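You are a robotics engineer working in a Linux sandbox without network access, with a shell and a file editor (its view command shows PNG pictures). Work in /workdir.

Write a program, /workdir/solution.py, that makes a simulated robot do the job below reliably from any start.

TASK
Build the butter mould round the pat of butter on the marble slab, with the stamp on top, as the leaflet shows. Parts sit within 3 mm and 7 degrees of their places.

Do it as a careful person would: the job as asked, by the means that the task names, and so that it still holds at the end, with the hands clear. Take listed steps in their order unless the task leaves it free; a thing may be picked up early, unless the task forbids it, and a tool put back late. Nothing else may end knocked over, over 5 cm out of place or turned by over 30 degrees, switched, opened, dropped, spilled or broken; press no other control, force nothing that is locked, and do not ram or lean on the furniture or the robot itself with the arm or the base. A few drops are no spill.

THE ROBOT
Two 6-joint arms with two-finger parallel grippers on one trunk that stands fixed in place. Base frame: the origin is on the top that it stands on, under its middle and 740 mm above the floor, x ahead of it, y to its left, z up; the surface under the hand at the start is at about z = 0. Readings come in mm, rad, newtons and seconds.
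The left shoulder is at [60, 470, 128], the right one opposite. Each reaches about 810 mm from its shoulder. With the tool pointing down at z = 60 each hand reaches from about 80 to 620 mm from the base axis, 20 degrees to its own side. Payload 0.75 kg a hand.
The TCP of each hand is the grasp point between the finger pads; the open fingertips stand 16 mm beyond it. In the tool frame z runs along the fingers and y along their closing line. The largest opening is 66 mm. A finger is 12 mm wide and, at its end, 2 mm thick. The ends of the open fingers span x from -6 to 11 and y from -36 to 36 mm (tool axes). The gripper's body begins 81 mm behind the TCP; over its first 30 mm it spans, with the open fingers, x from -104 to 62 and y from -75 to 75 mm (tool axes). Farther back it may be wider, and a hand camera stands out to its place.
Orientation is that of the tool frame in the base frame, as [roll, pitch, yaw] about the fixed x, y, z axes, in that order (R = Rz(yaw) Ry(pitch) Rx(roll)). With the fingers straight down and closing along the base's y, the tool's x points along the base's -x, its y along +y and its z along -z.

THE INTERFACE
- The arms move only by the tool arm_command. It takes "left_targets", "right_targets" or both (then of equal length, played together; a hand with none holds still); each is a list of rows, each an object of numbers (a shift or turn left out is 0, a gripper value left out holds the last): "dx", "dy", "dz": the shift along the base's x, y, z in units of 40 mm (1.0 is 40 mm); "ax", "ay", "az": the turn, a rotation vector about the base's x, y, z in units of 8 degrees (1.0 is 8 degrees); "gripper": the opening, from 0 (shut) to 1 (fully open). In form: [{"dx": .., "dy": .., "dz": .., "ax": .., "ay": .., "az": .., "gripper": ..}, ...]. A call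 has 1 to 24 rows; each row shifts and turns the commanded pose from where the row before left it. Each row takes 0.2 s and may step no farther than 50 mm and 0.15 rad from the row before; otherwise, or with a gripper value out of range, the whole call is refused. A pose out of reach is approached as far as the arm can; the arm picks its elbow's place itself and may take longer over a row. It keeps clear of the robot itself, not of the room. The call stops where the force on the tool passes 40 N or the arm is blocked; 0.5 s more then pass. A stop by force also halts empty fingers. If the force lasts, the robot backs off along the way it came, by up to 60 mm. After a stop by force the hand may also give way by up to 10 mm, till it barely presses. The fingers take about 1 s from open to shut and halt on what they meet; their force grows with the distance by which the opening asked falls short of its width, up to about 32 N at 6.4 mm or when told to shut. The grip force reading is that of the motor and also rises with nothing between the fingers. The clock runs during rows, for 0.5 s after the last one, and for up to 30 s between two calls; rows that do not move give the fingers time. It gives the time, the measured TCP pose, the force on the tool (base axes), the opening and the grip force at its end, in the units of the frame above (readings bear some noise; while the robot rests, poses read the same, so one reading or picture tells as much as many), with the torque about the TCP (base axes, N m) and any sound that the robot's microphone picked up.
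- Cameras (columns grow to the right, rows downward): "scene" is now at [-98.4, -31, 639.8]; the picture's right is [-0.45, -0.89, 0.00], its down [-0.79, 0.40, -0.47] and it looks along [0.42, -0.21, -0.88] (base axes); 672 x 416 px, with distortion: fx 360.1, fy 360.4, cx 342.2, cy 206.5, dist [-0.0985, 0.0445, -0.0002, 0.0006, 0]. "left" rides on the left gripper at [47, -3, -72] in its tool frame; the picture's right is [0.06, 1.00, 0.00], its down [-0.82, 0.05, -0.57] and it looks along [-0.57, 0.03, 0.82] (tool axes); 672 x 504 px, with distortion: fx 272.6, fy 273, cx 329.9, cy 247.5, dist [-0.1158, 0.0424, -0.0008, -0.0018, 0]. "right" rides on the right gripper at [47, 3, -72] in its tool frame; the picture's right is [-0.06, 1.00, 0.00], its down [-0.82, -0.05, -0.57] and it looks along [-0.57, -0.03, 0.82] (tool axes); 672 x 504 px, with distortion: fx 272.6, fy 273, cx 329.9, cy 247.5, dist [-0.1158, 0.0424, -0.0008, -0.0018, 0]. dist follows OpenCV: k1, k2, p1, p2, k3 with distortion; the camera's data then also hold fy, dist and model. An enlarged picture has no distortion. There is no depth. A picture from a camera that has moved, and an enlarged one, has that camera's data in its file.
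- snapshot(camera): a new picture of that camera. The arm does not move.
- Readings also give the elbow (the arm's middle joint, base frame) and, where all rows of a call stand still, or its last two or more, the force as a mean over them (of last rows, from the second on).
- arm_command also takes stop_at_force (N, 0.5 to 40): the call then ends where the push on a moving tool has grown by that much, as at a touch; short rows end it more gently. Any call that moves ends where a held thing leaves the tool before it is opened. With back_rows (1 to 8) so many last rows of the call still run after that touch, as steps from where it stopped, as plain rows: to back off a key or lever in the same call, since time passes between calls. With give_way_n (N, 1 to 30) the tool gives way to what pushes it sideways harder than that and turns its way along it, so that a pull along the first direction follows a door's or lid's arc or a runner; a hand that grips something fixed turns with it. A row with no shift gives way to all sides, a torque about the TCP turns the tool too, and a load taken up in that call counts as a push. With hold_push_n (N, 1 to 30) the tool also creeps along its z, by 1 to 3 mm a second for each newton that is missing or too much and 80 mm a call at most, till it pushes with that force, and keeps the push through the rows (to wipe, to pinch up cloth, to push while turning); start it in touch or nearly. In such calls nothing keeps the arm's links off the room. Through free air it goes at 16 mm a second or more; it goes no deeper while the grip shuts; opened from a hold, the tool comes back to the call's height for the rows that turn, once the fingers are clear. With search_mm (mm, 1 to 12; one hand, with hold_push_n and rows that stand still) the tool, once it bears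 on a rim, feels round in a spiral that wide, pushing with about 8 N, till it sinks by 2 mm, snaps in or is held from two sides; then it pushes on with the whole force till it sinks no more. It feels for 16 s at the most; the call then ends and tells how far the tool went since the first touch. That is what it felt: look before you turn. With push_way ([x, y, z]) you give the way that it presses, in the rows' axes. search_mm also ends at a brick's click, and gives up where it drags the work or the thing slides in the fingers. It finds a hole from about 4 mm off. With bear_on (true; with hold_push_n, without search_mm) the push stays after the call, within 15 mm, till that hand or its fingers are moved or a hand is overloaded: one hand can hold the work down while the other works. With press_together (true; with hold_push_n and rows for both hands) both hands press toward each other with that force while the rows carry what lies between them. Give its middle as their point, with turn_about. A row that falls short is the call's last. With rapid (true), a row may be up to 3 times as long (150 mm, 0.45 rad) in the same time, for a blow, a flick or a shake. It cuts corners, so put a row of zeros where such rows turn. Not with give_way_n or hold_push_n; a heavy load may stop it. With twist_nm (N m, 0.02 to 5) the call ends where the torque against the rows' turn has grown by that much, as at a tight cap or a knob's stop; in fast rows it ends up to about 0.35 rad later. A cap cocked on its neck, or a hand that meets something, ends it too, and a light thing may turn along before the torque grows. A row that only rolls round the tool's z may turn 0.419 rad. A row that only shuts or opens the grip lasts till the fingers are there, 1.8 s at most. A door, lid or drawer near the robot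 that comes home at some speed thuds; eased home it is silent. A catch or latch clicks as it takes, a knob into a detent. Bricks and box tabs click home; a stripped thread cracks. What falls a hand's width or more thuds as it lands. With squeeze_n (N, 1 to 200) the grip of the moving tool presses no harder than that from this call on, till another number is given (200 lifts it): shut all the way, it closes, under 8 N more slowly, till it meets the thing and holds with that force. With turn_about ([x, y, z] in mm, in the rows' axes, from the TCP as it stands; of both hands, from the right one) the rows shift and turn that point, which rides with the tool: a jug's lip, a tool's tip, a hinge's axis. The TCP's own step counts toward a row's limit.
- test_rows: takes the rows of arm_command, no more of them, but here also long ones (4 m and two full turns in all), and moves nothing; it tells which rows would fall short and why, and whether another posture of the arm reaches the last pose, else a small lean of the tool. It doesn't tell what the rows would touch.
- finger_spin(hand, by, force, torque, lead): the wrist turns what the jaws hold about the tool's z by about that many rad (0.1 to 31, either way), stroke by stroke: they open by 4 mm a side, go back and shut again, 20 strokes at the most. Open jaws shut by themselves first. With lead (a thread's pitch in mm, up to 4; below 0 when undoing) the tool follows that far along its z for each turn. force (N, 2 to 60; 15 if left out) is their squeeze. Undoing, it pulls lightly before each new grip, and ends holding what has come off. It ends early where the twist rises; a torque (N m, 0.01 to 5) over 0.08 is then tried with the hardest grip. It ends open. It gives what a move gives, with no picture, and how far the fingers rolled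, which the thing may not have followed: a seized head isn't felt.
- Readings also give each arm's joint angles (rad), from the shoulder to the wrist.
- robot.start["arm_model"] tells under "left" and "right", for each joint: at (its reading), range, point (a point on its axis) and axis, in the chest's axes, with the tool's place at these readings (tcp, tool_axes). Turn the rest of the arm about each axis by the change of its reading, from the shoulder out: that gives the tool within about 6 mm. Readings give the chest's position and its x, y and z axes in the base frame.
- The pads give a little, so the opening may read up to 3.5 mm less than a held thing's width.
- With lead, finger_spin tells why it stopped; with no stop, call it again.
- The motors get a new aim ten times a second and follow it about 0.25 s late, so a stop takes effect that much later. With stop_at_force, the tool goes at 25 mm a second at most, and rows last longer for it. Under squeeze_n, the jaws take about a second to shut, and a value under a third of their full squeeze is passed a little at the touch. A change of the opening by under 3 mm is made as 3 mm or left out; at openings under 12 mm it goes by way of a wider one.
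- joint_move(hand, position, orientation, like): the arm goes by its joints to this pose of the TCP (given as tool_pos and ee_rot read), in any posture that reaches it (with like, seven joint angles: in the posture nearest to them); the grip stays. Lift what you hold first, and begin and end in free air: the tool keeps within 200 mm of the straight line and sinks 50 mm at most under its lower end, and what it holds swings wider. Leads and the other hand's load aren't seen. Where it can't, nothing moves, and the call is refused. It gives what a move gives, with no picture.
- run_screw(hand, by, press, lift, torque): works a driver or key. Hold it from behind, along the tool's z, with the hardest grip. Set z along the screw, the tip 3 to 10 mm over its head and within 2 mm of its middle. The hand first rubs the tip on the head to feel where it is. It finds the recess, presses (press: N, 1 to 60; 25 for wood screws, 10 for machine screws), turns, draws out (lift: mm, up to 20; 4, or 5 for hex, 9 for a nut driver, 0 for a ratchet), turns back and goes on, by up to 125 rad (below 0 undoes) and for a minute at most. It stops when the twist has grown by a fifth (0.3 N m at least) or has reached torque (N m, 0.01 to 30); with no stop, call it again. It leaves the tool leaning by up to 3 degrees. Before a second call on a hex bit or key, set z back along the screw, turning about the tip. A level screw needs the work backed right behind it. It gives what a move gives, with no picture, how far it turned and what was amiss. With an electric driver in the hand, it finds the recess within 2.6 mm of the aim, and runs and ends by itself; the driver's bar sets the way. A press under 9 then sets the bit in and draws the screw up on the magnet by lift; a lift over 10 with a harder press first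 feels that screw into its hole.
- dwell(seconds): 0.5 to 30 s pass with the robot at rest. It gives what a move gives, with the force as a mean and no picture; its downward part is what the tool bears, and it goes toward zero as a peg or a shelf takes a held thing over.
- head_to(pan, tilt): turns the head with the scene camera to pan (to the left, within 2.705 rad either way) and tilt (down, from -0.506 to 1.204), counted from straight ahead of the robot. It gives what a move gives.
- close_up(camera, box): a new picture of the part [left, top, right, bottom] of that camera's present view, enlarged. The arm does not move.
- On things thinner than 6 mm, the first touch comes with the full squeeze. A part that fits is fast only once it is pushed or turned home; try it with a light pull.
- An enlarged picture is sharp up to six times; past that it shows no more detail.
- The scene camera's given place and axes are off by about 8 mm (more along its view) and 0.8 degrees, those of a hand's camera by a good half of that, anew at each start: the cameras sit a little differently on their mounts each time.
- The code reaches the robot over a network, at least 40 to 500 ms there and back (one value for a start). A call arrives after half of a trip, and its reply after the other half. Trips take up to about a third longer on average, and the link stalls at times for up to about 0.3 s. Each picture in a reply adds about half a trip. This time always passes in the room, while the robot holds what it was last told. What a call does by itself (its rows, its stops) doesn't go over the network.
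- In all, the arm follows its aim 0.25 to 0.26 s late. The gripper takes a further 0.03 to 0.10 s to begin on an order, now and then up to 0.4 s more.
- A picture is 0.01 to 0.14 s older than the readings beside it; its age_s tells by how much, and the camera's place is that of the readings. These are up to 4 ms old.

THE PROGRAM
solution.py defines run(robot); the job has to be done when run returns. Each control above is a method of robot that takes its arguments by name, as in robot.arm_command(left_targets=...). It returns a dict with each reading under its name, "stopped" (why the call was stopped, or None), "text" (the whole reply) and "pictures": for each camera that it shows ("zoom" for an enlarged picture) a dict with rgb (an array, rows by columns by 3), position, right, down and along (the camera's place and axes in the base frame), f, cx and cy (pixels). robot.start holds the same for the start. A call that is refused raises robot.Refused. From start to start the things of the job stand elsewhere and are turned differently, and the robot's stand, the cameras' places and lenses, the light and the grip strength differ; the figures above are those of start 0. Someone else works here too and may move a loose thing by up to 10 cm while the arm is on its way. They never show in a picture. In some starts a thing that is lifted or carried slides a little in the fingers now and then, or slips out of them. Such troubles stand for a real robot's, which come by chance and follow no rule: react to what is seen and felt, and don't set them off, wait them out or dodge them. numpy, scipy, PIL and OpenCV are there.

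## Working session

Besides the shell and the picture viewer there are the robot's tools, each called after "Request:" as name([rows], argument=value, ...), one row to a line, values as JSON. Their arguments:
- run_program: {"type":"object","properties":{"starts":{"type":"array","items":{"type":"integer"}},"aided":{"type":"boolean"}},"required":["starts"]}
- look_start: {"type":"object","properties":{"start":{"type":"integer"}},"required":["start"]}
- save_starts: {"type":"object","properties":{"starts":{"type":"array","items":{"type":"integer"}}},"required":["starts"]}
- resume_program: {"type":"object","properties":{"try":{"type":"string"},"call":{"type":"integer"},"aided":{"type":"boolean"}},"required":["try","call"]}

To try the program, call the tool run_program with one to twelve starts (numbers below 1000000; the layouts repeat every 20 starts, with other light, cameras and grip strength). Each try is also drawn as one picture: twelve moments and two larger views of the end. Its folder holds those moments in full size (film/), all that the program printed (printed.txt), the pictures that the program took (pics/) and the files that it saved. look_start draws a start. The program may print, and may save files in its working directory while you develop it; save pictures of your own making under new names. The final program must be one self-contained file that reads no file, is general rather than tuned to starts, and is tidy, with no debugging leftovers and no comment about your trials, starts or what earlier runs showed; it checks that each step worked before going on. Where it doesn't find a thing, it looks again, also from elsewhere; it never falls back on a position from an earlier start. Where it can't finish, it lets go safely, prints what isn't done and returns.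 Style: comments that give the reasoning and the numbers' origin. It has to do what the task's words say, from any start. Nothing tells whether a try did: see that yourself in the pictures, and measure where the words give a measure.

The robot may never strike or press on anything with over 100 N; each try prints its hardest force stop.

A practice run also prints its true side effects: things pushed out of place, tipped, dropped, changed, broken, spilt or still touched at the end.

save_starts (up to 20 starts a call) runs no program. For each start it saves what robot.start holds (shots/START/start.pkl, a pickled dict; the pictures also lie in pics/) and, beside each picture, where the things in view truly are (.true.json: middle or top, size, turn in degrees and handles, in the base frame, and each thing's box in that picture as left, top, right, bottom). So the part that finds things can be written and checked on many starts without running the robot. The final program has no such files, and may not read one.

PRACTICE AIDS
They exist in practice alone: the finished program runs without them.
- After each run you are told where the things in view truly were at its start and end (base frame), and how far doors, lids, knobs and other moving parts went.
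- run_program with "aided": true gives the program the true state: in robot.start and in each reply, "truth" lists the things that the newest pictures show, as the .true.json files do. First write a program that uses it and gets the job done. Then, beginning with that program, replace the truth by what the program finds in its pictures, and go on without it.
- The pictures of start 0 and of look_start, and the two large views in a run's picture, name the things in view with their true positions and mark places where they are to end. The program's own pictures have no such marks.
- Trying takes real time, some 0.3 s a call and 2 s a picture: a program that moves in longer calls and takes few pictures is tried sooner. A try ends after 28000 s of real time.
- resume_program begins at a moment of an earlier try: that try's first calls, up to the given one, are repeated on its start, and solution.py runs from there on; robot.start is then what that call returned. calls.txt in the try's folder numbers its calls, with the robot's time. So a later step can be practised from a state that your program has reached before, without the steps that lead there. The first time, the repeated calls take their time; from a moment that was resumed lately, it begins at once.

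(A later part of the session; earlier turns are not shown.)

```bash
cd /workdir; cat dev/g_world.py
```

```text
from f_arm import *
from devbug import DEBUG
# ======================================================================
# The table and what is on it
# ======================================================================
HERE = np.eye(4)
FLIP = flat(0, 0, 0, np.pi)
PINCH = flat(3, 0, 8)       # the middle of the pads' last 15 mm, in the tool's frame
# How far a thing may have gone since it was last seen: mm along, and degrees about, x, y and z.
ON_TABLE = (1.5, 1.5, 0.04), (0.03, 0.03, 1.0)
IN_SLOT = (0.6, 0.6, 0.3), (0.7, 0.7, 0.5)
SEATED = (1.0, 1.0, 0.4), (1.2, 1.2, 0.7)
LOOSE = (2.0, 2.0, 2.0), (2.5, 2.5, 2.5)
HELD = (1.0, 0.4, 1.0), (0.7, 2.0, 0.7)         # in the tool's axes: it swivels about the closing line
FIRM = (0.5, 0.3, 0.5), (0.5, 0.6, 0.5)         # held, while nothing pushes it


class Thing(Body):
    """A thing of the job.  It stands on, or is held by, the body 'on' (None: the table)."""

    def __init__(self, name, shape, on=None, T=None, leeway=ON_TABLE):
        super().__init__(name, shape, T)
        self.put(on, leeway)
        self.haunts = []        # poses that it may well have if it gets lost
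        self.doubts = 0         # how often in a row a hand's camera has missed it

    @property
    def held(self):
        return self.leeway in (HELD, FIRM)

    @property
    def seat(self):
        """Its pose on what it stands on."""
        return self.T if self.on is None else inv(self.on.T) @ self.T

    @property
    def middle(self):
        return apply(self.T, self.shape.middle)

    def put(self, on, leeway, rest=None):
        """'rest' is a seat near which it must stay; that keeps the fit of a half-hidden part from drifting."""
        self.on, self.leeway, self.rest = on, leeway, rest

    def tie(self, slack=1.0):
        about = inv(self.T) @ self.on.T @ PINCH if self.held else inv(pose(turn=turn_of(self.T)))
        return Tie(self, self.seat if self.rest is None else self.rest, *(slack * np.array(self.leeway)), self.on, about)


def resting(body, shift, turn):
    return Tie(body, body.T, (shift, shift, 0.04), (0.03, 0.03, turn))


class World:
    def __init__(self, robot):
        self.robot = robot
        self.arms = [Arm(robot, name) for name in ("left", "right")]
        self.head, self.head_given = Body("head camera"), HERE
        self.overview = self.gaze = None
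        self.post, self.leaflet = Body("mast", POST), Body("leaflet", LEAFLET)
        self.slab, self.stamp = Thing("slab", SLAB), Thing("stamp", STAMP_SHAPE)
        # The pat lies 4 mm up in its dish, and the boards stand 8 mm up in the slots of their blocks.
        self.pat = Thing("pat of butter", PAT, T=flat(0, 0, 4))
        self.dish = Thing("dish", DISH_SHAPE, self.pat)
        blocks = Thing("long block", SIDE_BLOCK), Thing("small block", END_BLOCK)
        self.sides = [Thing("long side", SIDE, blocks[0], flat(0, y, 8), IN_SLOT) for y in (-28, 28)]
        self.ends = [Thing("short end", END, blocks[1], flat(x, 0, 8), IN_SLOT) for x in (-27, 27)]
        self.parts = [*self.sides, *self.ends, self.pat, self.stamp]
        self.things = [self.slab, *blocks, *self.parts, self.dish]
        self.lost = set(self.things) | {self.leaflet}
        self.surveyed = False

    @property
    def known(self):
        return [b for b in self.things if b not in self.lost]

    @property
    def missing(self):
        return [b for b in [self.slab] + self.parts if b in self.lost]

    @property
    def fixtures(self):
        return [b for b in (self.post, self.leaflet) if b not in self.lost]

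    @property
    def bodies(self):
        return self.known + self.fixtures + [b for arm in self.arms for b in arm.bodies]

    @property
    def holder(self):
        return next((arm for arm in self.arms if arm.load is not None), None)

    def other(self, arm):
        return self.arms[arm is self.arms[0]]

    def besides(self, thing):
        """All that stands on the table, but for this thing."""
        return [b for b in self.known + self.fixtures if b is not thing]

    def group(self, thing):
        return [thing] + [b for b in self.things if b.on is thing]

    def over_slab(self, thing):
        """Some of the thing is over the area that the mould takes up, or within 5 mm of it."""
        points = apply(inv(self.slab.T) @ thing.T, thing.shape.wire)
        return thing not in self.lost and bool(np.all(np.abs(points[:, :2]) < (70, 41), 1).any())

    # ---------------------------------------------------------------- pictures
    def aim_head(self, pan, tilt=1.08):
        """Turn the head; by default it looks down at the middle of the hands' reach."""
        if (pan, tilt) != self.gaze:
            self.robot.head_to(pan=pan, tilt=tilt)
            self.robot.dwell(seconds=0.5)
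        picture = self.robot.snapshot(camera="scene")["pictures"]["scene"]
        if (pan, tilt) != self.gaze:
            error, self.head_given = inv(self.head_given) @ self.head.T, camera_pose(picture)
            self.head.T = self.head_given @ error
        self.head.table = table_tint(picture)
        self.gaze, self.overview = (pan, tilt), View(picture, self.head)

    def close_up(self, things, margin=10):
        """An enlarged picture of these things from the head."""
        px = self.overview.project(np.vstack([apply(b.place, b.shape.corners) for b in things]))
        size = np.array(self.overview.rgb.shape[1::-1], float)
        zoom = np.clip(np.min(size / (np.ptp(px, axis=0) + 2 * margin)), 1.2, 6)
        corner = np.clip((px.min(0) + px.max(0) - size / zoom) / 2, 0, size - size / zoom)
        reply = self.robot.close_up(camera="scene", box=[int(v) for v in np.r_[corner, corner + size / zoom]])
        return View(reply["pictures"]["zoom"], self.head)

    def hand_view(self, arm):
        return View(self.robot.snapshot(camera=arm.name)["pictures"][arm.name], arm.camera)

    def locate_camera(self, arm):
        """Find how a hand's camera sits on its mount from the open fingers in its picture."""
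        view = self.hand_view(arm)
        view.camera = loose = Body("camera", T=arm.camera.place)
        fit = Fit([view], arm.fingers, arm.fingers, [Tie(loose, loose.T, (3, 3, 6), 0.4)])
        fit.solve((50, 35, 20, 12, 7, 4, 3))
        if all(fit.shows(finger) for finger in arm.fingers):
            arm.camera.mount, arm.located = inv(arm.hand.T) @ loose.T, True

    def fit_hand(self, arm, views, near, slack):
        """Fit the hand and the things near it to the pictures; with more slack the edges are sought farther off."""
        load, gone = arm.load, np.linalg.norm(arm.q - arm.last_seen)
        # A load that has been carried some way may have slid in the fingers.
        ties = [arm.tie(slack)] + [b.tie(slack * (2 if b is load and gone > 0.08 else 1)) for b in self.known]
        if slack > 1 or gone > 0.3 or not arm.seen:
            riding = arm.bodies[:3] + [load] * (load is not None)
            grip = inv(arm.hand.T) @ riding[-1].place
            align(views[0], arm.hand, self.besides(load) + self.other(arm).bodies, riding)
            if load is not None:
                load.T = arm.hand.T @ grip
        return Fit(views, near, self.bodies, ties).solve((30, 18, 10, 6, 4, 3) if slack == 1 else (60, 40, 25, 15, 8, 5, 3))

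    def has_slid(self, load, fit):
        """Fit a load anew from lower down, and keep that if it is clearly better.

        A slide in the fingers may show on a few edge points only, which the first fit takes for strays.
        """
        seen, leeway, rest = load.T, load.leeway, load.rest
        load.put(load.on, HELD)
        for drop in (4, 8):
            load.T = raised(seen, -drop)
            again = Fit(fit.views, [load], self.bodies, [load.tie()]).solve((14, 8, 5, 3))
            if again.merit(load) > fit.merit(load) + 5 and load.T[2, 3] < seen[2, 3] - 2.5:
                DEBUG.say("SLID", load.T[:3, 3] - seen[:3, 3])
                load.put(load.on, leeway, None if rest is None else load.seat)
                return True
        load.T = seen
        load.put(load.on, leeway, rest)
        return False

    def near(self, arm, focus):
        return [b for b in self.known if b in focus or np.linalg.norm((b.T - arm.hand.T)[:2, 3]) < 260]

    def look(self, arm, focus):
        """Measure the hand and the things round it in one fit to the hand's and the head's pictures.

        The things in 'focus' have to show, and no neighbour may have gone.
        """
        views, near = [self.hand_view(arm), self.close_up(focus)], self.near(arm, focus)
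        before = [(b, b.T) for b in self.known + [arm.hand]]
        for slack in (1, 3):
            fit = self.fit_hand(arm, views, near, slack)
            if arm.load is not None and self.has_slid(arm.load, fit):
                fit = self.fit_hand(arm, views, near, slack)
            good, total = sum((np.array(fit.support(b, views[0], 0.6)) for b in near if b is not arm.load), np.zeros(2))
            absent = [b for b in near if fit.misses(b, 0.5 if b in focus else 0.35, views[0] if b is arm.load else None)]
            DEBUG.look(self, arm, fit, views, near, absent)
            if (good >= 0.45 * total or total < 20) and not absent:
                for body in focus:
                    body.doubts = 0
                return arm.learn(fit.doubt[fit.columns(arm.hand), fit.columns(arm.hand)])
            for body, T in before:
                body.T = T
        for body in absent:
            body.doubts += 1
        raise Setback("not seen where expected: " + (", ".join(b.name for b in absent) or "the hand"))

    # ---------------------------------------------------------------- finding
    def free_masks(self):
        """The colour masks of the overview, with the known things blotted out."""
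        blot = np.ones(self.overview.rgb.shape[:2], np.uint8)
        for body in self.known:
            for solid in body.shape.solids:
                if FAMILY[solid.colour] in (BROWN, YELLOW):
                    px = self.overview.project(apply(body.T, solid.corners))
                    cv2.fillConvexPoly(blot, cv2.convexHull(np.round(px).astype(np.int32)), 0)
        return [m * blot for m in colour_families(self.overview)]

    def behind_leaflet(self, T):
        x, y, _ = apply(inv(self.leaflet.T), T[:3, 3])
        return self.leaflet not in self.lost and y > -96 and abs(x) < 210 + 0.3 * (y + 96)

    def find(self, group):
        """Look for a thing on the table, with all that stands on it; the best matches are checked in close-ups."""
        origin = flat(*group[0].T[:2, 3], 0, yaw_of(group[0].T))
        pieces = [(b.shape, inv(origin) @ b.T) for b in group if b is not self.dish]
        family = FAMILY[pieces[0 if group[0] is self.slab else -1][0].colour]
        others = [b for b in self.bodies if b not in group]
        carrier = Body("group")
        riders = [Body(b.name, b.shape, parent=carrier, mount=inv(origin) @ b.T) for b in group]
        telling = [r for r in riders if r.shape.colour not in (BLOCK, ROBOT)] or riders
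        head, first = self.head.T, len(self.known) == 0
        yaws = FULL_TURN if self.surveyed else HALF_TURN
        for score, T in candidates(self.overview, self.free_masks(), pieces, family, yaws, 5):
            if score < 0.45 or self.behind_leaflet(T):
                continue
            view = None
            for twist in (0, -18, 18):      # a small, round thing's yaw is unsure in the overview
                carrier.T = T @ flat(0, 0, 0, twist * DEG)
                view = view or self.close_up(riders)
                # The first thing found also shows, by its size, how far off the camera is.
                ties = [resting(carrier, 6, 8)] + [Tie(self.head, head, (4, 4, 16), 0.4)] * first
                fit = Fit([view], riders, riders + others, ties).solve((45, 30, 20, 14, 9, 6, 4))
                DEBUG.fit(fit)
                if fit.shows(telling[0], 0.6, 1.0) and not any(fit.misses(r, 0.55) for r in telling):
                    for body, rider in zip(group, riders):
                        body.T = rider.place
                    self.lost -= set(group)
                    return view
                self.head.T = head
        return None

    def fit_guesses(self, thing, arm, views, guesses):
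        """Fit the hand and the things from each of these poses of one thing, and keep the best; False if none holds."""
        bodies, tried = self.known + [arm.hand], []
        before = [b.T for b in bodies]
        for guess in guesses:
            thing.T = guess
            fit = self.fit_hand(arm, views, self.near(arm, [thing]), 3)
            DEBUG.look(self, arm, fit, views, fit.targets, [])
            DEBUG.say("guess", thing.middle, fit.merit(thing))
            in_table = apply(thing.T, thing.shape.corners)[:, 2].min() < -3
            twin = any(b.shape is thing.shape and np.linalg.norm(b.middle - thing.middle) < 7 for b in self.besides(thing))
            if fit.shows(thing, 0.6, view=views[0]) and not (fit.misses(thing, 0.5, views[1]) or in_table or twin):
                tried.append((sum(fit.merit(b) for b in fit.targets), [b.T for b in bodies], fit))
            for body, T in zip(bodies, before):
                body.T = T
        if tried:
            _, poses, fit = max(tried, key=lambda t: t[0])
            for body, T in zip(bodies, poses):
                body.T = T
            arm.learn(fit.doubt[fit.columns(arm.hand), fit.columns(arm.hand)])
        return bool(tried)

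    def inspect(self, arm):
        """Measure anew how a load sits in the fingers, where a push may have swivelled it far round."""
        load, pinch = arm.load, arm.hand.T @ PINCH
        load.put(arm.hand, HELD)
        guesses = [pinch @ turn_about(1, angle) @ inv(pinch) @ load.T for angle in np.arange(-60, 61, 10) * DEG]
        self.fit_guesses(load, arm, [self.hand_view(arm), self.close_up([load], 25)], guesses)
        DEBUG.say("inspect", offset(pinch, load.T @ inv(guesses[6]) @ pinch) * (1, 1, 1, 57.3, 57.3, 57.3))

    def recognise(self, thing, arm, spot):
        """Fit a lost part near a spot, in any attitude, to the pictures from the head and from the hand above it."""
        views = [self.hand_view(arm), self.close_up([Body("spot", thing.shape, flat(*spot[:2]))], 25)]
        guesses = [T for view in views for T in stray_poses(view, thing.shape, self.bodies, spot)]
        guesses += [T for T in thing.haunts if np.linalg.norm((T[:3, 3] - spot)[:2]) < 70]
        last_seen = thing.T
        thing.put(None, LOOSE)
        self.lost.discard(thing)
        if not self.fit_guesses(thing, arm, views, guesses):
            self.lost.add(thing)
            return False
        self.turn_right(thing, views, last_seen)
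        thing.put(self.slab if self.over_slab(thing) else None, LOOSE)
        if thing is self.pat and self.dish.on is thing:
            self.follow_dish(last_seen)
        return True

    def follow_dish(self, last_seen):
        """A pat that was moved and is still at its old height has gone with its dish; else the dish has stayed."""
        if abs(self.pat.T[2, 3] - last_seen[2, 3]) < 2:
            self.dish.T = flat(*self.pat.T[:2, 3], 0, yaw_of(self.pat.T))
        else:
            self.dish.put(None, ON_TABLE)
        self.lost.discard(self.dish)

    def turn_right(self, thing, views, last_seen=None):
        """Of the poses that give the same outline, take the true one; a thing that was never lost is upright.

        A long side shows it by its marks; in doubt it hasn't turned over.  The other boxes are alike all round:
        their top is taken to be what looks upward, or else toward the robot, from where the hands come.
        """
        poses = [thing.T @ turn for turn in half_turns(thing.shape)][::3 if last_seen is None else 1]
        if thing.shape is SIDE:
            scores = [sum(marks_shown(view, T, self.bodies) for view in views) for T in poses]
            DEBUG.say("marks", np.array(scores))
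            if last_seen is not None:
                scores += np.array([np.linalg.norm(offset(T, last_seen)[3:]) < 0.6 for T in poses])
            thing.T = poses[np.argmax(scores)]
        elif thing.shape is not STAMP_SHAPE:
            thing.T = max(poses, key=lambda T: T[2, 2] - 0.3 * T[0, 2])

    def find_leaflet(self):
        facing, foot = np.arange(-126, -53, 6) * DEG, flat(0, 96)
        for score, T in candidates(self.overview, self.free_masks(), [(LEAFLET_FOOT, foot)], PALE, facing, 2):
            card = Body("leaflet", LEAFLET, T @ foot)
            fit = Fit([self.overview], [card], [card] + self.known, [resting(card, 15, 4)])
            if score > 0.6 and fit.solve((20, 12, 7, 4)).shows(card, 0.4):
                self.leaflet.T = card.T
                self.lost.discard(self.leaflet)
                return

    def check(self, base):
        """See that a thing, and what stands on it, are still where they were; gives the picture."""
        group = [b for b in self.group(base) if b not in self.lost and b is not self.dish]
        view = self.close_up(group)
        before = [b.T for b in group]
        fit = Fit([view], group, self.bodies, [b.tie(2) for b in group]).solve((20, 12, 7, 4, 3))
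        DEBUG.fit(fit)
        gone = [b for b in group if fit.misses(b) or b.doubts > 1]
        for thing, T in zip(group, before):
            if thing in gone or base in gone:
                thing.T, thing.haunts, thing.doubts = T, [T] + thing.haunts[:2], 0
                self.lost.add(thing)
        return view

    def survey(self):
        """Check what is known, and look for what is lost where it would stand of itself."""
        bases = [b for b in self.things if b.on is None]
        views = [self.check(base) for base in bases if base not in self.lost and base is not self.dish]
        for base in bases:
            if base in self.lost and base is not self.dish and not (self.surveyed and base in self.parts):
                group = [b for b in self.group(base) if b in self.lost]
                views.append(self.find(group) or (self.find([base]) if self.surveyed and len(group) > 1 else None))
            if base is self.slab and self.leaflet in self.lost:
                self.find_leaflet()
        views = [v for v in views if v is not None]
        if not self.surveyed and views:
            # The things' known sizes, and that they all stand on one table, correct the camera's pose.
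            ties = [Tie(self.head, self.head_given, (7, 7, 14), 0.8)]
            ties += [resting(b, 20, 2) if b.on is None else b.tie() for b in self.known]
            Fit(views, self.known, self.bodies, ties).solve((10, 7, 5, 4, 3))
            self.find_leaflet()
            self.surveyed = not self.missing
        for side in self.sides:
            if side.leeway is IN_SLOT and side not in self.lost:
                self.turn_right(side, views)
```

```bash
cd /workdir; cat dev/e_find.py | sed -n 95,192p; cat /tmp/t5.py; cat /tmp/ed.py
```

```text
    h, w = view.rgb.shape[:2]
    eye, rays = view.camera.place[:3, 3], view.rays(np.stack(np.meshgrid(np.arange(w), np.arange(h)), -1))
    depth, colour, _ = cast(eye, rays, bodies)
    met = eye + rays * depth[:, None]
    counts = (FAMILY[colour] != family) & ~np.isin(colour, (PAPER, ROBOT)) & in_work_area(met)
    shows = colour_families(view)[family].ravel() > 0
    return np.float32(counts * np.where(shows, 1, np.where(met[:, 2] > 26, -0.3, -1))).reshape(h, w)


def stray_spots(view, shape, bodies):
    """Where the view shows most of a part's colour that no known thing accounts for; up to three places."""
    evidence = np.float32(unexplained(view, FAMILY[shape.colour], bodies) > 0)
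    evidence = cv2.morphologyEx(evidence, cv2.MORPH_OPEN, np.ones((3, 3)))
    spots, px_per_mm = [], view.focal[0] / view.camera.place[2, 3]
    for _ in range(3):
        _, most, _, at = cv2.minMaxLoc(cv2.GaussianBlur(evidence, (0, 0), 20 * px_per_mm))
        if most > 0.1:
            spots.append(view.on_level([at], 20)[0])
            cv2.circle(evidence, at, int(shape.radius * px_per_mm), 0, -1)
    return spots


def stray_poses(view, shape, bodies, spot):
    """Up to four unlike poses in which a part near this spot could make the outline that shows.

    Its silhouettes in all attitudes, 15 degrees apart, are laid over the picture; the best are then
    fitted by their edges, which also gives the distance.
    """
    small = view.shrunk(3)
    evidence, found = np.pad(unexplained(small, FAMILY[shape.colour], bodies), 60), []
    half = np.arange(-90, 90, 15) * DEG
    for angles in itertools.product(2 * np.r_[half, half + 7.5 * DEG] if shape is STAMP_SHAPE else half, half, half):
        T = pose(turn=Rotation.from_euler("xyz", angles).as_rotvec()) @ pose(-shape.middle)
        height = 8 - apply(T, shape.corners)[:, 2].min()
        T = flat(*spot[:2], height) @ T
        corner, canvas = pattern(small, [(shape, np.eye(4))], T)
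        if np.all(canvas.shape < np.array(evidence.shape)):
            _, score, _, at = cv2.minMaxLoc(cv2.matchTemplate(evidence, np.float32(canvas != 255), cv2.TM_CCORR))
            there = small.on_level([small.project([*spot[:2], height]) + at - 60 - corner], height)[0]
            found.append((score, flat(*there[:2] - spot[:2]) @ T))
    poses, best = [], []
    for _, T in sorted(found, key=lambda c: -c[0])[:40]:
        body = Body("stray", shape, T)
        tie = Tie(body, T, (8, 8, 20), 10, about=pose(shape.middle) @ inv(pose(turn=turn_of(T))))
        fit = Fit([view], [body], bodies + [body], [tie]).solve((30, 22, 15, 10, 6, 4, 3))
        poses.append((fit.merit(body), body.T))
    for merit, T in sorted(poses, key=lambda p: -p[0]):
        outlines = [np.sort(apply(P, shape.solids[0].corners), 0) for P in [T] + best]
        if merit > 0 and all(np.abs(outlines[0] - other).max() > 6 for other in outlines[1:]):
            best.append(T)
    return best[:4]


def half_turns(shape):
    """The four poses in which a box has the same outline."""
    return [pose(shape.middle, np.pi * axis) @ pose(-shape.middle) for axis in np.vstack([np.zeros(3), np.eye(3)])]


def marks_shown(view, T, bodies):
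    """How much the view speaks for a long side's marks being where they would be with the side at T."""
    points, eye = apply(T, SIDE_MARKS[:, :3]), view.camera.place[:3, 3]
    across, face = unit(SIDE_MARKS[:, 3:6]) @ T[:3, :3].T, SIDE_MARKS[:, 6:] @ T[:3, :3].T
    rays = unit(points - eye)
    px = view.project(points[:, None] + np.arange(-2.4, 2.5, 0.4)[:, None] * across[:, None])
    open_to_view = (np.sum(rays * face, 1) < -0.2) & view.inside(px, 2).all(1)
    open_to_view &= cast(eye, rays, bodies)[0] > np.linalg.norm(points - eye, axis=1) - 3
    light = np.log(view.colours(px)[..., 0] + 6)
    step = np.abs(light[:, 2:] - light[:, :-2]).max(1)      # the wood's grain alone makes less than 0.06
    return float(np.sum(open_to_view * (np.minimum(step, 0.18) - 0.07)))


def align(view, hand, things, riding, step=6, reach=16):
    """Turn the hand about its camera till the things' colours fall on those of its picture.

    This takes out the errors that are too large for the edges; 'riding' is what moves with the hand.
    """
    h, w = (n // step for n in view.rgb.shape[:2])
    grid = np.stack(np.meshgrid(np.arange(-reach, w + reach), np.arange(-reach, h + reach)), -1)
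    pixels, eye, start = (grid + 0.5) * step - 0.5, view.camera.place[:3, 3], hand.T
    own = (cast(eye, view.rays(pixels), riding)[2] >= 0).reshape(grid.shape[:2])[reach:-reach, reach:-reach]
    free = 1 - cv2.dilate(np.uint8(own), np.ones((3, 3)))
    masks = [cv2.resize(m, (w, h), interpolation=cv2.INTER_AREA) * free for m in colour_families(view)]
    about, tried = view.camera.mount, []
    for roll in np.array([0, -3, 3, -6, 6]) * DEG:
        hand.T = start @ about @ flat(0, 0, 0, roll) @ inv(about)
        family = FAMILY[cast(eye, view.rays(pixels), things)[1]].reshape(grid.shape[:2])
        score = sum(cv2.matchTemplate(np.float32(family == k), masks[k], cv2.TM_CCORR) for k in range(5))
        _, best, _, at = cv2.minMaxLoc(score)
        right, down = (np.array(at) - reach) * step / view.focal
        tried.append((best, hand.T @ about @ pose(turn=(-0.85 * down, 0.85 * right, 0)) @ inv(about)))
    hand.T = max(tried, key=lambda t: t[0])[1]


HALF_TURN, FULL_TURN = np.arange(0, 180, 10) * DEG, np.arange(0, 360, 10) * DEG
# The leaflet is known by the foot of its card, with table before and beside it.
LEAFLET_FOOT = Shape([box(span(450), (-112, -60), (0, 0.1), TABLE),
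                      Solid([(x, y, z + dz) for x in span(420) for y, z in ((-96.5, 0), (-80.5, 30)) for dz in (0, 0.1)],
                            PAPER)])
import sys; sys.path.insert(0,'/workdir/dev')
from i_job import *
import pickle,json,time
from dbg import SH
DEBUG.out='/tmp/dump'
class R: pass
def job(s):
    r=R(); r.start=pickle.load(open(f'/workdir/shots/{s}/start.pkl','rb')); jb=Job(r); w=jb.world
    tr={}
    for c in('scene','left','right'):
        j=json.load(open(f'/workdir/shots/{s}/pics/000_{c}.true.json'))
        for t in (j if isinstance(j,list) else j['things']): tr[(t['name'],round(t['centre'][0]))]=t
    for t in tr.values():
        if t['name'] not in SH: continue
        b=next(b for b in w.things+[w.leaflet] if b.shape is SH[t['name']] and b in w.lost)
        b.T=flat(*t['centre'][:2],t['foot_top_z'][0],t['yaw']*DEG); w.lost.discard(b)
    return jb
def play(j,n=14,until=None):
    out=[]
    for k in range(n):
        st=j.to_do()
        if not st or (until and until(st)): break
        p=j.choose(st)
        if p is None: out.append('NONE'); break
        z=(p.thing.T@p.grip)[2,2]; z2=(p.goal@p.grip)[2,2]
        out.append(f'{p.thing.name.split()[-1][:3]}:{p.arm.name[0]}{np.arccos(-z)/DEG:2.0f}/{p.cost:4.1f}'+('' if p.direct else f' VIA w{p.hold.width:.0f} {np.arccos(-z2)/DEG:.0f} {p.goal[:2,3].round()}'+('' if p.goal[2,2]>.9 else 'END')))
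        p.thing.T=p.goal
    return out
if __name__=='__main__':
  for s in map(int,sys.argv[1:] or range(20)):
    j=job(s); t0=time.time()
    print(s,*play(j),len(j.world.lost),round(time.time()-t0,1))
def sub(path,a,b):
    path='/workdir/dev/'+path
    s=open(path).read(); assert s.count(a)==1,(path,a,s.count(a)); open(path,'w').write(s.replace(a,b))
```

```bash
cd /workdir; cat dev/f_arm.py dev/h_plan.py
```

```text
from e_find import *
# ======================================================================
# Moving an arm
# ======================================================================
DOWN = np.diag([-1.0, 1, -1, 1])        # fingers down, the camera behind them on the -x side
FULL_OPENING = 66.0
# The ranges of the robot's arm model in the angles of Joints, less about 6 degrees for the errors of
# the readings.  The elbow stays 28 degrees short of straight, and the wrist off its straight pose.
LOWEST = np.array([-2.9, -1.4, 0.49, -2.0, 0.3, -2.85])
HIGHEST = np.array([2.9, 1.32, 2.75, 2.0, 2.09, 2.85])
# Turning a joint back costs a jump of the command by twice its play: not worth it for less than this.
WORTH_TURNING = np.array([1.0, 4.0, 1.5, 2.0, 2.0, 2.5]) / 1000
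LIMB = Shape([box((0, 300), span(70), span(76), ROBOT)])


class Setback(Exception):
    """A step didn't go as meant; the job looks at the table again and goes on from what it finds."""


def camera_pose(picture):
    T = pose(picture["position"])
    T[:3, :3] = Rotation.from_matrix(np.c_[picture["right"], picture["down"], picture["along"]]).as_matrix()
    return T


class Arm:
    """An arm, with what has been learnt of its errors.

    skew: offsets of the six joints and of the shoulder's place, between readings and pictures.
    sag, play: a joint rests at its command + sag - play * (the way it last went).
    """

    def __init__(self, robot, name):
        self.robot, self.name = robot, name
        self.joints = Joints(robot.start["arm_model"][name], np.array(robot.start["chest position"]))
        self.side = np.sign(self.joints.shoulder[1])
        self.skew = np.zeros(9)
        self.skew_doubt = np.diag(np.r_[np.array([1, 1, 1, 2.5, 2.5, 2.5]) * DEG, 10, 10, 3] ** 2)
        self.lag = np.c_[np.zeros(6), np.array([2.5, 13, 4, 3, 4, 2.5]) / 1000]       # sag and play
        self.lag_doubt = np.array([np.diag([0.03, 0.3 * p]) ** 2 for p in self.lag[:, 1]])
        self.way = np.zeros(6)
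        self.hand = Body(name + " hand", PALM)
        self.fingers = [Body(name + " finger", FINGERS[s], parent=self.hand) for s in (-1, 1)]
        self.limbs = [Body(name + " limb", LIMB) for _ in range(2)]
        self.bodies = [self.hand] + self.fingers + self.limbs
        self.load, self.hold, self.troubles = None, None, 0      # what it holds, how, and the setbacks with it
        self.failures = []      # the hand's poses at which a pick has come to nothing
        self.seen = self.located = False        # whether pictures have shown the hand, and its camera's mount
        self.take(robot.start)
        mount = inv(self.read) @ camera_pose(robot.start["pictures"][name])
        self.camera = Body(name + " camera", parent=self.hand, mount=mount)
        self.camera.table = table_tint(robot.start["pictures"][name])
        self.command, self.wanted, self.last_seen = self.read, self.hand.T, self.q

    @property
    def slipped(self):
        """The fingers have shut on where the load was; its width reads up to 3.5 mm low."""
        return self.load is not None and self.width < max(3, self.hold.width - 15)

    def true_pose(self, q):
        return flat(*self.skew[6:]) @ self.joints.tool(q + self.skew[:6])

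    def angles(self, T):
        """The readings at which the hand truly is at T."""
        return self.joints.solve(flat(*-self.skew[6:]) @ T) - self.skew[:6]

    def reaches(self, T):
        q = self.angles(T)
        return bool(np.all((q > LOWEST) & (q < HIGHEST)) and q[2] + self.skew[2] > 0.3)

    def take(self, reply):
        """Bring the model of the arm, and of what it holds, up to these readings."""
        self.read = pose(reply[self.name + "_tool_pos"])
        self.read[:3, :3] = Rotation.from_euler("xyz", reply[self.name + "_ee_rot"]).as_matrix()
        self.q, self.width = self.joints.solve(self.read), reply[self.name + "_width"]
        self.upthrust = reply[self.name + "_force"][2]      # the joints' friction alone makes up to 5 N of it
        before, self.hand.T = self.hand.T, self.true_pose(self.q)
        if self.load is not None:
            self.load.T = self.hand.T @ inv(before) @ self.load.T
        for side, finger in zip((-1, 1), self.fingers):
            finger.mount = flat(0, side * self.width / 2)
        elbow = self.joints.frames(self.q)[0]
        self.limbs[0].T = elbow @ turn_about(1, -self.q[2]) @ flat(-self.joints.upper, 0)
        self.limbs[1].T = elbow

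    def skew_slopes(self):
        """How the hand's pose depends on the skew, which gets less sure the farther the arm has gone."""
        gone = min(1.0, 0.06 + np.linalg.norm(self.q - self.last_seen))
        doubt = self.skew_doubt + np.diag(np.r_[np.full(6, 0.007), np.full(3, 1.5)] ** 2) * gone
        T = self.true_pose(self.q)
        J = [offset(T, self.true_pose(self.q + 1e-4 * e)) / 1e-4 for e in np.eye(6)]
        return np.c_[np.array(J).T, np.vstack([T[:3, :3].T, np.zeros((3, 3))])], doubt

    def tie(self, slack=1.0):
        """Where the readings put the hand; most of the doubt is a turn about the wrist."""
        J, doubt = self.skew_slopes()
        wrist = flat(0, 0, -self.joints.hand)
        spread = 1.5 * slack * np.sqrt(np.diag(twist_map(wrist) @ J @ doubt @ J.T @ twist_map(wrist).T))
        return Tie(self.hand, self.true_pose(self.q), spread[:3], spread[3:] / DEG, about=wrist)

    def learn(self, noise):
        """Take in the hand's pose as pictures have just shown it, with this covariance (a Kalman step)."""
        J, doubt = self.skew_slopes()
        gain = doubt @ J.T @ np.linalg.inv(J @ doubt @ J.T + noise)
        self.skew_doubt = doubt - gain @ J @ doubt
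        # The fit has weighed the readings already, so the skew takes up the whole difference.
        gain = doubt @ J.T @ np.linalg.inv(J @ doubt @ J.T)
        for _ in range(3):
            self.skew = self.skew + gain @ offset(self.true_pose(self.q), self.hand.T)
        self.last_seen, self.seen = self.q, True

    def learn_lag(self, before, command, travel):
        """Take in where each joint has come to rest against its command (a Kalman step for each).

        The sag wanders as the command travels (mm), most in the elbow, and changes with the posture.
        """
        wander = np.array([2, 2.5, 4, 1.5, 3, 2]) / 1000 * min(1, 0.4 + travel / 60)
        self.lag_doubt[:, 0, 0] += wander ** 2 + 0.012 ** 2 * min(np.linalg.norm(self.q - before), 1) ** 2
        for j in range(6):
            h = np.array([1, -self.way[j]])
            miss = self.q[j] - command[j] - h @ self.lag[j]
            # A joint that stood still tells something only if it should have moved.
            if (self.q[j] - before[j]) * self.way[j] > 0.001 or miss * self.way[j] < 0:
                gain = self.lag_doubt[j] @ h / (h @ self.lag_doubt[j] @ h + 0.002 ** 2)
                self.lag[j] += gain * miss
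                self.lag_doubt[j] -= np.outer(gain, h @ self.lag_doubt[j])
        self.lag[:, 1] = np.clip(self.lag[:, 1], 0.001, 0.03)

    def rows_to(self, T):
        """The rows, each within the robot's limits, that take the command on to T."""
        step = np.r_[T[:3, 3] - self.command[:3, 3], turn_of(T @ inv(self.command))]
        n = int(max(np.linalg.norm(step[:3]) / 48, np.linalg.norm(step[3:]) / 0.145)) + 1
        self.command = T
        values = step / n / np.repeat((40, 8 * DEG), 3)
        return [dict(zip(("dx", "dy", "dz", "ax", "ay", "az"), map(float, values)))] * n

    def send(self, rows, **options):
        for first in range(0, len(rows), 24):
            reply = self.robot.arm_command(**{self.name + "_targets": rows[first:first + 24]}, **options)
            self.take(reply)
            trouble = reply["stopped"] or next((key for key in reply if "out of reach" in key), None)
            if self.slipped:
                trouble = trouble or "its fingers are empty"
            if trouble:
                # The robot now commands the pose that it has got to.
                self.command, self.wanted = self.read, self.hand.T
                self.lag[:, 0], self.lag_doubt[:, 0, 0] = 0, 0.02 ** 2
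                raise Setback(f"the {self.name} arm stopped: {trouble}")

    def follow(self, path, touching=False, rest=0, **options):
        """Go through a list of joint readings, one a row, the first being where the way starts.

        Each joint's command leads by its play, so that it arrives in spite of its friction.
        """
        rows, before, turned, travel = [], self.q, path[0].copy(), 0
        for k, q in enumerate(path[1:], 1):
            ahead = path[min(k + 3, len(path) - 1)]
            moves = ((ahead - turned) * self.way > 0) | (np.abs(ahead - turned) > WORTH_TURNING)
            self.way[moves], turned[moves] = np.sign(ahead - turned)[moves], ahead[moves]
            command = q - self.lag[:, 0] + self.lag[:, 1] * self.way
            T = self.joints.tool(command)
            travel += np.linalg.norm((T - self.command)[:3, 3])
            rows += self.rows_to(T)
        self.send(rows + [{}] * rest, **options)
        self.wanted = self.true_pose(path[-1])
        if not touching:
            self.learn_lag(before, command, travel)

    def move(self, T, speed=40.0, touching=False, **options):
        """Take the hand straight to T at up to this speed (mm/s); it ends slowly, as that scatters less.

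        In touch with something the way starts at the last aim, so that the push is kept.
        """
        start = self.wanted if touching else self.hand.T
        step = offset(start, T)
        length = max(np.linalg.norm(step[:3]), 200 * np.linalg.norm(step[3:]), 0.01)
        left = [0.0]
        while left[-1] < length:
            left.append(left[-1] + min(0.2 * speed, 0.5 + 0.8 * left[-1]))
        path = [self.angles(blend(T, start, d / left[-1])) for d in reversed(left)]
        self.follow(path if touching else [self.q] + path[1:], touching, **options)

    def swing(self, stations):
        """Go by the joints through the given readings, starting and ending softly."""
        marks = np.array([self.q] + list(stations))
        fine = np.vstack([np.linspace(a, b, 20, endpoint=False) for a, b in zip(marks, marks[1:])] + [marks[-1]])
        tools = [self.joints.tool(q) for q in fine]
        steps = np.array([offset(a, b) for a, b in zip(tools, tools[1:])])
        # A row takes 0.2 s: at most 200 mm/s and 0.65 rad/s.
        effort = np.r_[0, np.cumsum(np.maximum(np.linalg.norm(steps[:, :3], axis=1) / 40,
                                               np.linalg.norm(steps[:, 3:], axis=1) / 0.13) + 1e-6)]
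        pace = np.r_[0.2, 0.5, 0.8, np.ones(max(0, int(np.ceil(effort[-1] - 3)))), 0.7, 0.45, 0.25, 0.1]
        at = np.r_[0, np.cumsum(pace)] / pace.sum() * effort[-1]
        self.follow(list(np.array([np.interp(at, effort, fine[:, j]) for j in range(6)]).T), rest=1)

    def ease(self):
        """Take the joints' commands to where they rest, so that the hand doesn't spring when it comes free."""
        self.way, self.wanted = np.zeros(6), self.hand.T
        self.send(self.rows_to(self.joints.tool(self.q - self.lag[:, 0])) + [{}])

    def grip(self, opening, **options):
        self.send([{"gripper": float(np.clip(opening / FULL_OPENING, 0, 1))}, {}], **options)
from g_world import *
# ======================================================================
# Planning: grips, clearances and ways
# ======================================================================


def gap(a, b, enough=40.0):
    """About how far apart two bodies are (never overrated by much); at most 'enough'."""
    for one, other in ((a, b), (b, a)):
        T = inv(other.place) @ one.place
        if np.linalg.norm(apply(T, one.shape.middle) - other.shape.middle) > a.shape.radius + b.shape.radius + enough:
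            break
        points = apply(T, one.shape.wire)
        corners = other.shape.corners
        points = points[np.all((points > corners.min(0) - enough) & (points < corners.max(0) + enough), 1)]
        if len(points):
            heights = points @ other.shape.planes[:, :3].T + other.shape.planes[:, 3]
            enough = min(enough, np.maximum.reduceat(heights, other.shape.firsts, axis=1).min())
    return enough


def clearance(movers, obstacles):
    """The least gap between these bodies and the obstacles or the table."""
    least = min(apply(m.place, m.shape.corners)[:, 2].min() for m in movers)
    for mover, obstacle in itertools.product(movers, obstacles):
        least = gap(mover, obstacle, min(least, 40.0))
    return least


def hand_at(T, opening):
    """The palm and the two fingers of a hand at T."""
    return [Body("palm", PALM, T)] + [Body("finger", FINGERS[s], T @ flat(0, s * opening / 2)) for s in (-1, 1)]


def backed(T, distance):
    """A hand's pose, moved as nearly upward as its fingers allow: square to their closing line."""
    return flat(*distance * unit((0, 0, 1) - T[2, 1] * T[:3, 1])) @ T


def height_over(thing, T):
    """How far a hand at T has to be backed for its fingertips to be clear of the thing between them."""
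    return next((d for d in range(0, 80, 2) if min(gap(f, thing) for f in hand_at(backed(T, d), 0)[1:]) > 0), 80)


# A way to hold a kind of thing: the tool's poses in the thing's frame, the width between the fingers and
# their opening before, the squeeze (N), and a cost for being second best.
Hold = namedtuple("Hold", "grips width opening squeeze cost", defaults=(200, 0))


def from_above(height, yaws, most_tilt=48):
    """Grips on a thing's upright axis, closing along these yaws and tilted about the closing line (degrees)."""
    return [flat(0, 0, height, yaw * DEG) @ DOWN @ pose(turn=(0, tilt * DEG, 0)) @ inv(PINCH)
            for yaw in yaws for tilt in range(-most_tilt, most_tilt + 1, 6)]


# The fingertips stand 7.6 mm beyond the pinch.  On a long side they stay 4 mm above the pat's top, on
# an end 8 mm.  Soft food dents from about 7 N, and the pat weighs little over 1 N.
HOLDS = {SIDE: Hold(from_above(58, (0, 180)), 11, 30),
         END: Hold(from_above(52, (90, 270)), 8, 28),
         PAT: Hold(from_above(19, (0, 180)), 45, 66, squeeze=4),
         STAMP_SHAPE: Hold(from_above(44, range(0, 360, 30)), 27, 52)}


def spare_holds(shape):
    """Ways to take a part that has fallen over: from all round, across any width that the fingers span."""
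    corners = shape.solids[0].corners if shape is STAMP_SHAPE else shape.corners        # the stamp by its plate
    size, middle, eye, holds = np.ptp(corners, axis=0), (corners.min(0) + corners.max(0)) / 2, np.eye(3), []
    tips = np.array([(x, 0, 15.6) for x in (-1.4, 8.3)])
    # The fingertips stop short of the face that it lies on; by more only where they must.  A grip off the
    # middle leaves room for the other hand.
    for axis, short, aside in itertools.product(np.flatnonzero(size < 63), (1.2, 4.5), (0, -0.3, 0.3)):
        grips, longest = [], max({0, 1, 2} - {axis}, key=lambda k: size[k])
        for closing, angle in itertools.product((eye[axis], -eye[axis]), np.arange(0, 360, 10) * DEG):
            way = np.cos(angle) * eye[axis - 1] + np.sin(angle) * eye[axis - 2]
            T = pose(middle + aside * size * eye[longest])
            T[:3, :3] = np.c_[np.cross(closing, way), closing, way]
            T = T @ inv(PINCH)
            beyond = (apply(T, tips) - middle) * np.sign(way) - (size / 2 - short)
            grips.append(T @ flat(0, 0, -np.max(np.maximum(beyond, 0) / np.maximum(np.abs(way), 0.1))))
        opening = min(size[axis] + 20, FULL_OPENING)
        holds.append(Hold(grips, size[axis], opening, HOLDS[shape].squeeze, 2 * (short > 2) + (aside != 0)))
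    return holds


SPARE_HOLDS = {shape: spare_holds(shape) for shape in HOLDS}
ABOVE = 40.0        # how far a thing is lifted straight out of its place, or comes straight down into it
SPOT = Shape([box(span(1), span(1), (0, 60), ROBOT)])       # an upright line, to measure the room round a spot
# One move: the arm takes the thing with this grip and brings it to the goal, which is final if 'direct'.
Plan = namedtuple("Plan", "cost arm thing hold grip goal direct", defaults=(None, False))


def strain(arm, T, margin=0.0):
    """How awkward a pose is for the arm: near a joint's limit, or tilted; infinite if out of reach."""
    tilt = np.arccos(np.clip(-T[2, 2], -1, 1))
    if tilt > 62 * DEG + 4 * margin:
        return np.inf
    q = arm.angles(T)
    room = np.minimum(q - LOWEST, HIGHEST - q)
    return np.inf if room.min() < -margin else float(np.sum(np.exp(-room / 0.2)) + (tilt / (43 * DEG)) ** 2)


def crowding(world, plan, T, opening, margin=0.0):
    """The cost of the hand's nearness to other things, with its part at T; infinite if it would touch."""
    palm, *fingers = hand_at(T @ plan.grip, opening)
    others, part = world.besides(plan.thing), Body("part", plan.thing.shape, T)
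    room = min(clearance([palm], others + [part]) - 8, 4 * clearance(fingers, others) - 2)
    return np.inf if room < -margin or min(gap(f, part) for f in fingers) < -margin else 2 * np.exp(-room / 6)


def as_held(arm):
    """The plan, without a goal, that stands for an arm's present grip."""
    return Plan(0, arm, arm.load, arm.hold, inv(arm.load.seat))


def takings(world, thing, holds, start):
    """The ways to take hold of a thing at 'start', as plans without a goal; none like one that has failed twice."""
    for arm, hold in itertools.product(world.arms, holds):
        for grip in hold.grips:
            T = start @ grip
            cost = hold.cost + strain(arm, T) if abs(T[2, 1]) < 0.75 else np.inf
            if np.isfinite(cost) and arm.reaches(backed(T, ABOVE)):
                failed = sum(within(T, P, 20) for P in arm.failures)
                if failed < 2:
                    yield Plan(cost + 3 * failed, arm, thing, hold, grip)


def moves(world, thing, goals, passes, start=None):
    """The ways for either arm to take the thing, by its proper hold, to one of the goals; the easiest first.

    'passes' gives the poses that it goes through on its way to a goal.  It is taken at 'start'; without
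    that, where it now is, and a thing in the hand keeps its grip.
    """
    holder, proper = world.holder if thing.held and start is None else None, HOLDS[thing.shape]
    start = thing.T if start is None else start
    options = [as_held(holder)] * (holder.hold is proper) if holder else takings(world, thing, [proper], start)
    margin, count = 0.07 if holder else 0, itertools.count()       # a grip comes out a few degrees off its plan
    # Each check only adds cost, so the slow ones are made only for what is the best so far.
    queue = sorted((plan.cost, next(count), plan, False) for plan in options)
    while queue:
        cost, _, plan, checked = heapq.heappop(queue)
        if checked:
            yield plan._replace(cost=cost)
        elif plan.goal is None:
            cost += 0 if holder else crowding(world, plan, start, plan.hold.opening)
            for goal in goals if np.isfinite(cost) else []:
                more = 2 * strain(plan.arm, goal @ plan.grip, margin)
                if np.isfinite(more):
                    heapq.heappush(queue, (cost + more, next(count), plan._replace(goal=goal), False))
        elif all(np.isfinite(strain(plan.arm, P @ plan.grip, margin + 0.04)) for P in passes(plan.goal)):
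            cost += crowding(world, plan, plan.goal, min(plan.hold.width + 10, FULL_OPENING), 6 * bool(holder))
            if np.isfinite(cost):
                heapq.heappush(queue, (cost, next(count), plan, True))


def plan_move(world, thing, goals, passes, start=None):
    """The easiest move to one of the goals in the mould; None if there is none."""
    plan = next(moves(world, thing, goals, lambda goal: [goal @ P for P in passes], start), None)
    return plan and plan._replace(direct=True)


def free_spots(world, thing):
    """Places to put a part down for a while: with room round them, and if possible where both arms reach well."""
    spots = [flat(x, y) for x in range(100, 401, 30) for y in range(-270, 271, 30)]

    def drawback(T):
        room = min(gap(Body("spot", SPOT, T), b, 80) for b in world.besides(thing))        # any part fits in 80 mm
        return np.hypot(T[0, 3] - 240, T[1, 3]) - 5 * room

    return sorted(spots, key=drawback)[:12]


def plan_relay(world, thing, goals, passes):
    """The first move for a thing that no arm can take to its goal in one: to a stop from which the way goes on.

    It is stood upright there.  Without any way on, the easiest stop has to do.
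    """
    spots = free_spots(world, thing)
    if thing is world.pat and not any(map(world.over_slab, world.sides + world.ends + [world.stamp])):
        spots = [world.slab.T @ flat(x, 0, 24) for x in (0, -40, 40)]       # food belongs on the slab
    stops = [spot @ flat(0, 0, 0, yaw) for spot in spots for yaw in np.arange(0, 360, 30) * DEG]
    stops = [T for T in stops if all(gap(Body("part", thing.shape, T), b, 15) > 12 for b in world.besides(thing)
                                     if b is not world.slab or T[2, 3] < 20)]
    options = {}
    for first in moves(world, thing, stops, lambda stop: [raised(stop, ABOVE)]):
        if id(first.goal) not in options:
            second = plan_move(world, thing, goals, passes, first.goal)
            options[id(first.goal)] = first._replace(cost=first.cost + (second.cost if second else 100))
        if sum(plan.cost < 100 for plan in options.values()) >= 20:
            break
    return min(options.values(), key=lambda plan: plan.cost, default=None)


def meeting(world, given, spots):
    """The easiest way for the other hand to take a thing, by its proper hold, out of the grip 'given'.

    The two tools make a V over a free spot, each leaning to its own side; the plan's goal is the thing's pose.
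    """
    thing, taker, hold, options = given.thing, world.other(given.arm), HOLDS[given.thing.shape], []
    palm, *fingers = hand_at(given.grip, given.hold.opening)
    for grip in hold.grips:
        its_palm, *its_fingers = hand_at(grip, hold.opening)
        room = min(gap(a, b) - (6 if a in fingers and b in its_fingers else 18)
                   for a, b in itertools.product([palm] + fingers, [its_palm] + its_fingers))
        up, left = unit(-grip[:3, 2] - given.grip[:3, 2]), unit(given.grip[:3, 2] - grip[:3, 2]) * taker.side
        frame = pose(thing.shape.middle)
        frame[:3, :3] = np.c_[np.cross(left, up), left, up]
        for spot, yaw, pitch in itertools.product(spots * bool(room > 0), (0, -0.5, 0.5), (0, -0.3, 0.3)):
            T = spot @ flat(0, 0, 130, yaw) @ turn_about(1, pitch) @ inv(frame)
            cost = strain(given.arm, T @ given.grip) + strain(taker, T @ grip) + strain(taker, backed(T @ grip, 80))
            options.append(Plan(cost + 2 * np.exp(-room / 6), taker, thing, hold, grip, T))
    for plan in sorted(options, key=lambda plan: plan.cost):
        hands = hand_at(plan.goal @ plan.grip, hold.opening) + hand_at(plan.goal @ given.grip, given.hold.opening)
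        if np.isfinite(plan.cost) and clearance(hands, world.besides(thing)) > 30:
            return plan
    return None


def plan_handover(world, thing):
    """The next move for a part that has fallen over: one hand takes it as it lies, and the other from that one."""
    spots = free_spots(world, thing)[::3]
    if thing.held:
        return meeting(world, as_held(world.holder), spots)
    firsts = [plan._replace(cost=plan.cost + crowding(world, plan, thing.T, plan.hold.opening))
              for plan in takings(world, thing, SPARE_HOLDS[thing.shape], thing.T)]
    for first in sorted(firsts, key=lambda plan: plan.cost):
        if np.isfinite(first.cost) and (second := meeting(world, first, spots)):
            return first._replace(goal=second.goal)
    return None


def route(world, arm, T, opening):
    """Joint readings by which the hand, with its load, gets to T well clear of everything."""
    obstacles = world.besides(arm.load) + world.other(arm).bodies

    def room(q):
        hand = arm.true_pose(q)
        movers = hand_at(hand, opening)
        if arm.load is not None:
            movers.append(Body("load", arm.load.shape, hand @ inv(arm.hand.T) @ arm.load.T))
        return clearance(movers, obstacles)

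    def detour(q, rise, pull):
        hand = arm.true_pose(q)
        inward = unit(arm.joints.shoulder[:2] - hand[:2, 3])
        return np.clip(arm.angles(flat(*pull * inward, rise) @ hand), LOWEST, HIGHEST)

    start, end = arm.q, arm.angles(T)
    ends = [(arm.true_pose(q), room(q)) for q in (start, end)]
    best = (-np.inf, None)
    for rise, pull, lead in itertools.product((0, 30, 60, 100), (0, 40, 100), (0.12, 0)):
        stations = [detour(start + s * (end - start), rise, pull) for s in (lead, 1 - lead)] + [end]
        spare = np.inf
        for a, b in zip([start] + stations, stations):
            for q in np.linspace(a, b, int(np.abs(b - a) @ (25, 25, 20, 10, 10, 5)) + 2)[1:]:
                # On the way the hand may be 2 cm off; near either end it is known as well as it is there.
                need = min([28] + [0.8 * r + 0.1 * np.linalg.norm(offset(E, arm.true_pose(q)) * (1, 1, 1, 100, 100, 100))
                                   for E, r in ends])
                spare = min(spare, room(q) - need)
            if spare < best[0]:
                break
        best = max(best, (spare, stations), key=lambda b: b[0])
        if spare > 0:
            break
    DEBUG.say("route", rise, pull, lead, round(best[0], 1), [round(r) for _, r in ends])
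    if best[0] < -12 or ends[1][1] < 0:
        raise Setback(f"no clear way for the {arm.name} arm")
    return best[1]
```

```bash
cd /workdir; grep -n "def in_work_area" -A6 dev/*.py; python3 /tmp/t5.py > /tmp/t5_before.txt 2>&1; tail -20 /tmp/t5_before.txt | cut -c1-220
```

```text
dev/e_find.py:10:def in_work_area(points):
dev/e_find.py-11-    return np.all((points[..., :2] > WORK_AREA[0]) & (points[..., :2] < WORK_AREA[1]), -1)
dev/e_find.py-12-
dev/e_find.py-13-
dev/e_find.py-14-def colour_families(view):
dev/e_find.py-15-    """One mask for each family of colours."""
dev/e_find.py-16-    tints = tint(cv2.GaussianBlur(view.rgb, (0, 0), 0.6)) - view.table
0 but:l18/ 1.4 sid:r 0/ 0.3 sid:r 0/ 0.3 end:l12/ 1.0 end:r24/ 2.1 sta:r 0/ 0.1 0 0.6
1 but:l18/ 1.4 sid:r 0/ 0.3 sid:r 0/ 0.4 end:r 0/ 0.5 end:l 6/ 1.0 sta:r 0/ 0.1 0 0.5
2 but:l12/ 0.9 sid:r 0/ 0.3 sid:r12/ 0.9 end:l 6/ 0.5 end:r18/ 1.1 sta:r 6/ 0.3 0 0.6
3 but:l 0/ 0.3 sid:r 6/ 0.6 sid:r 6/ 0.6 end:l 0/ 0.2 end:l 6/ 0.6 sta:r 6/ 0.4 0 0.5
4 but:l12/ 0.8 sid:r 0/ 0.3 sid:r 0/ 0.4 end:l 6/ 0.4 end:l18/ 1.5 sta:r 0/ 0.2 0 0.5
5 but:l 0/ 0.2 sid:r 6/ 0.7 sid:r18/ 2.3 end:l 0/ 0.1 end:l 0/ 0.2 sta:r12/ 0.7 0 0.6
6 but:l 0/ 0.4 sid:r 0/ 0.4 sid:r 0/ 0.8 end:l 0/ 0.2 end:l 6/ 1.7 sta:r 6/ 0.5 0 0.6
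7 but:l24/ 2.8 sid:r 6/ 0.5 sid:r 0/ 0.7 end:r12/ 1.1 end:l18/ 1.2 sta:r 6/ 0.4 0 0.6
8 but:l30/ 2.7 sid:r 0/ 0.5 sid:r12/ 0.9 end:l24/ 2.5 end:l 0/ 0.6 VIA w8 0 [130.  30.] end:r 0/ 0.4 sta:r 6/ 0.5 0 1.6
9 but:l18/ 1.4 sid:r 0/ 0.3 sid:r30/ 2.3 end:l12/ 0.8 end:l30/ 2.9 sta:r 6/ 0.5 0 0.6
10 but:l36/ 5.1 sid:r 6/ 0.6 sid:r 0/ 0.8 end:r 0/ 0.4 end:l18/ 1.2 sta:r 6/ 0.4 0 0.7
11 but:l 6/ 0.5 sid:r 0/ 0.3 sid:r 0/ 0.6 end:l 6/ 0.3 end:l12/ 0.8 sta:r 6/ 0.3 0 0.5
12 but:l 0/ 0.3 sid:r 0/ 0.5 sid:r 6/ 0.8 end:l 0/ 0.2 end:l 6/ 0.7 sta:r 6/ 0.5 0 0.4
13 but:l 0/ 0.4 sid:r 0/ 0.4 sid:r 0/ 0.6 end:l 0/ 0.2 end:l12/ 0.8 sta:r 6/ 0.3 0 0.5
14 but:l12/ 0.7 sid:r 0/ 0.3 sid:r 0/ 0.4 end:l 0/ 0.4 end:r30/ 2.8 sta:r 0/ 0.3 0 0.6
15 but:l12/ 1.0 sid:r 0/ 0.3 sid:r 0/ 0.4 end:l 6/ 0.7 end:l 0/ 0.4 VIA w8 0 [130.  30.] end:r 0/ 0.2 sta:rnan/ 0.2 0 1.9
16 but:l 6/ 0.4 sid:r12/ 1.5 sid:r24/ 2.2 end:l 0/ 0.2 end:l 6/ 0.6 sta:l12/ 0.9 0 0.6
17 but:l12/ 0.8 sid:r 0/ 0.3 sid:r 0/ 0.4 end:l 0/ 0.5 end:l 6/ 0.7 VIA w8 6 [130. -60.] end:rnan/ 0.2 sta:r 0/ 0.3 0 1.8
18 but:l 0/ 0.2 sid:r 6/ 0.6 sid:l24/ 2.6 end:l 0/ 0.2 end:l 0/ 0.3 sta:l 0/ 0.2 2 0.4
19 but:l 0/ 0.2 sid:r 6/ 0.7 sid:r 6/ 0.8 end:l 0/ 0.2 end:l 0/ 0.3 sta:r 6/ 0.6 0 0.5
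```

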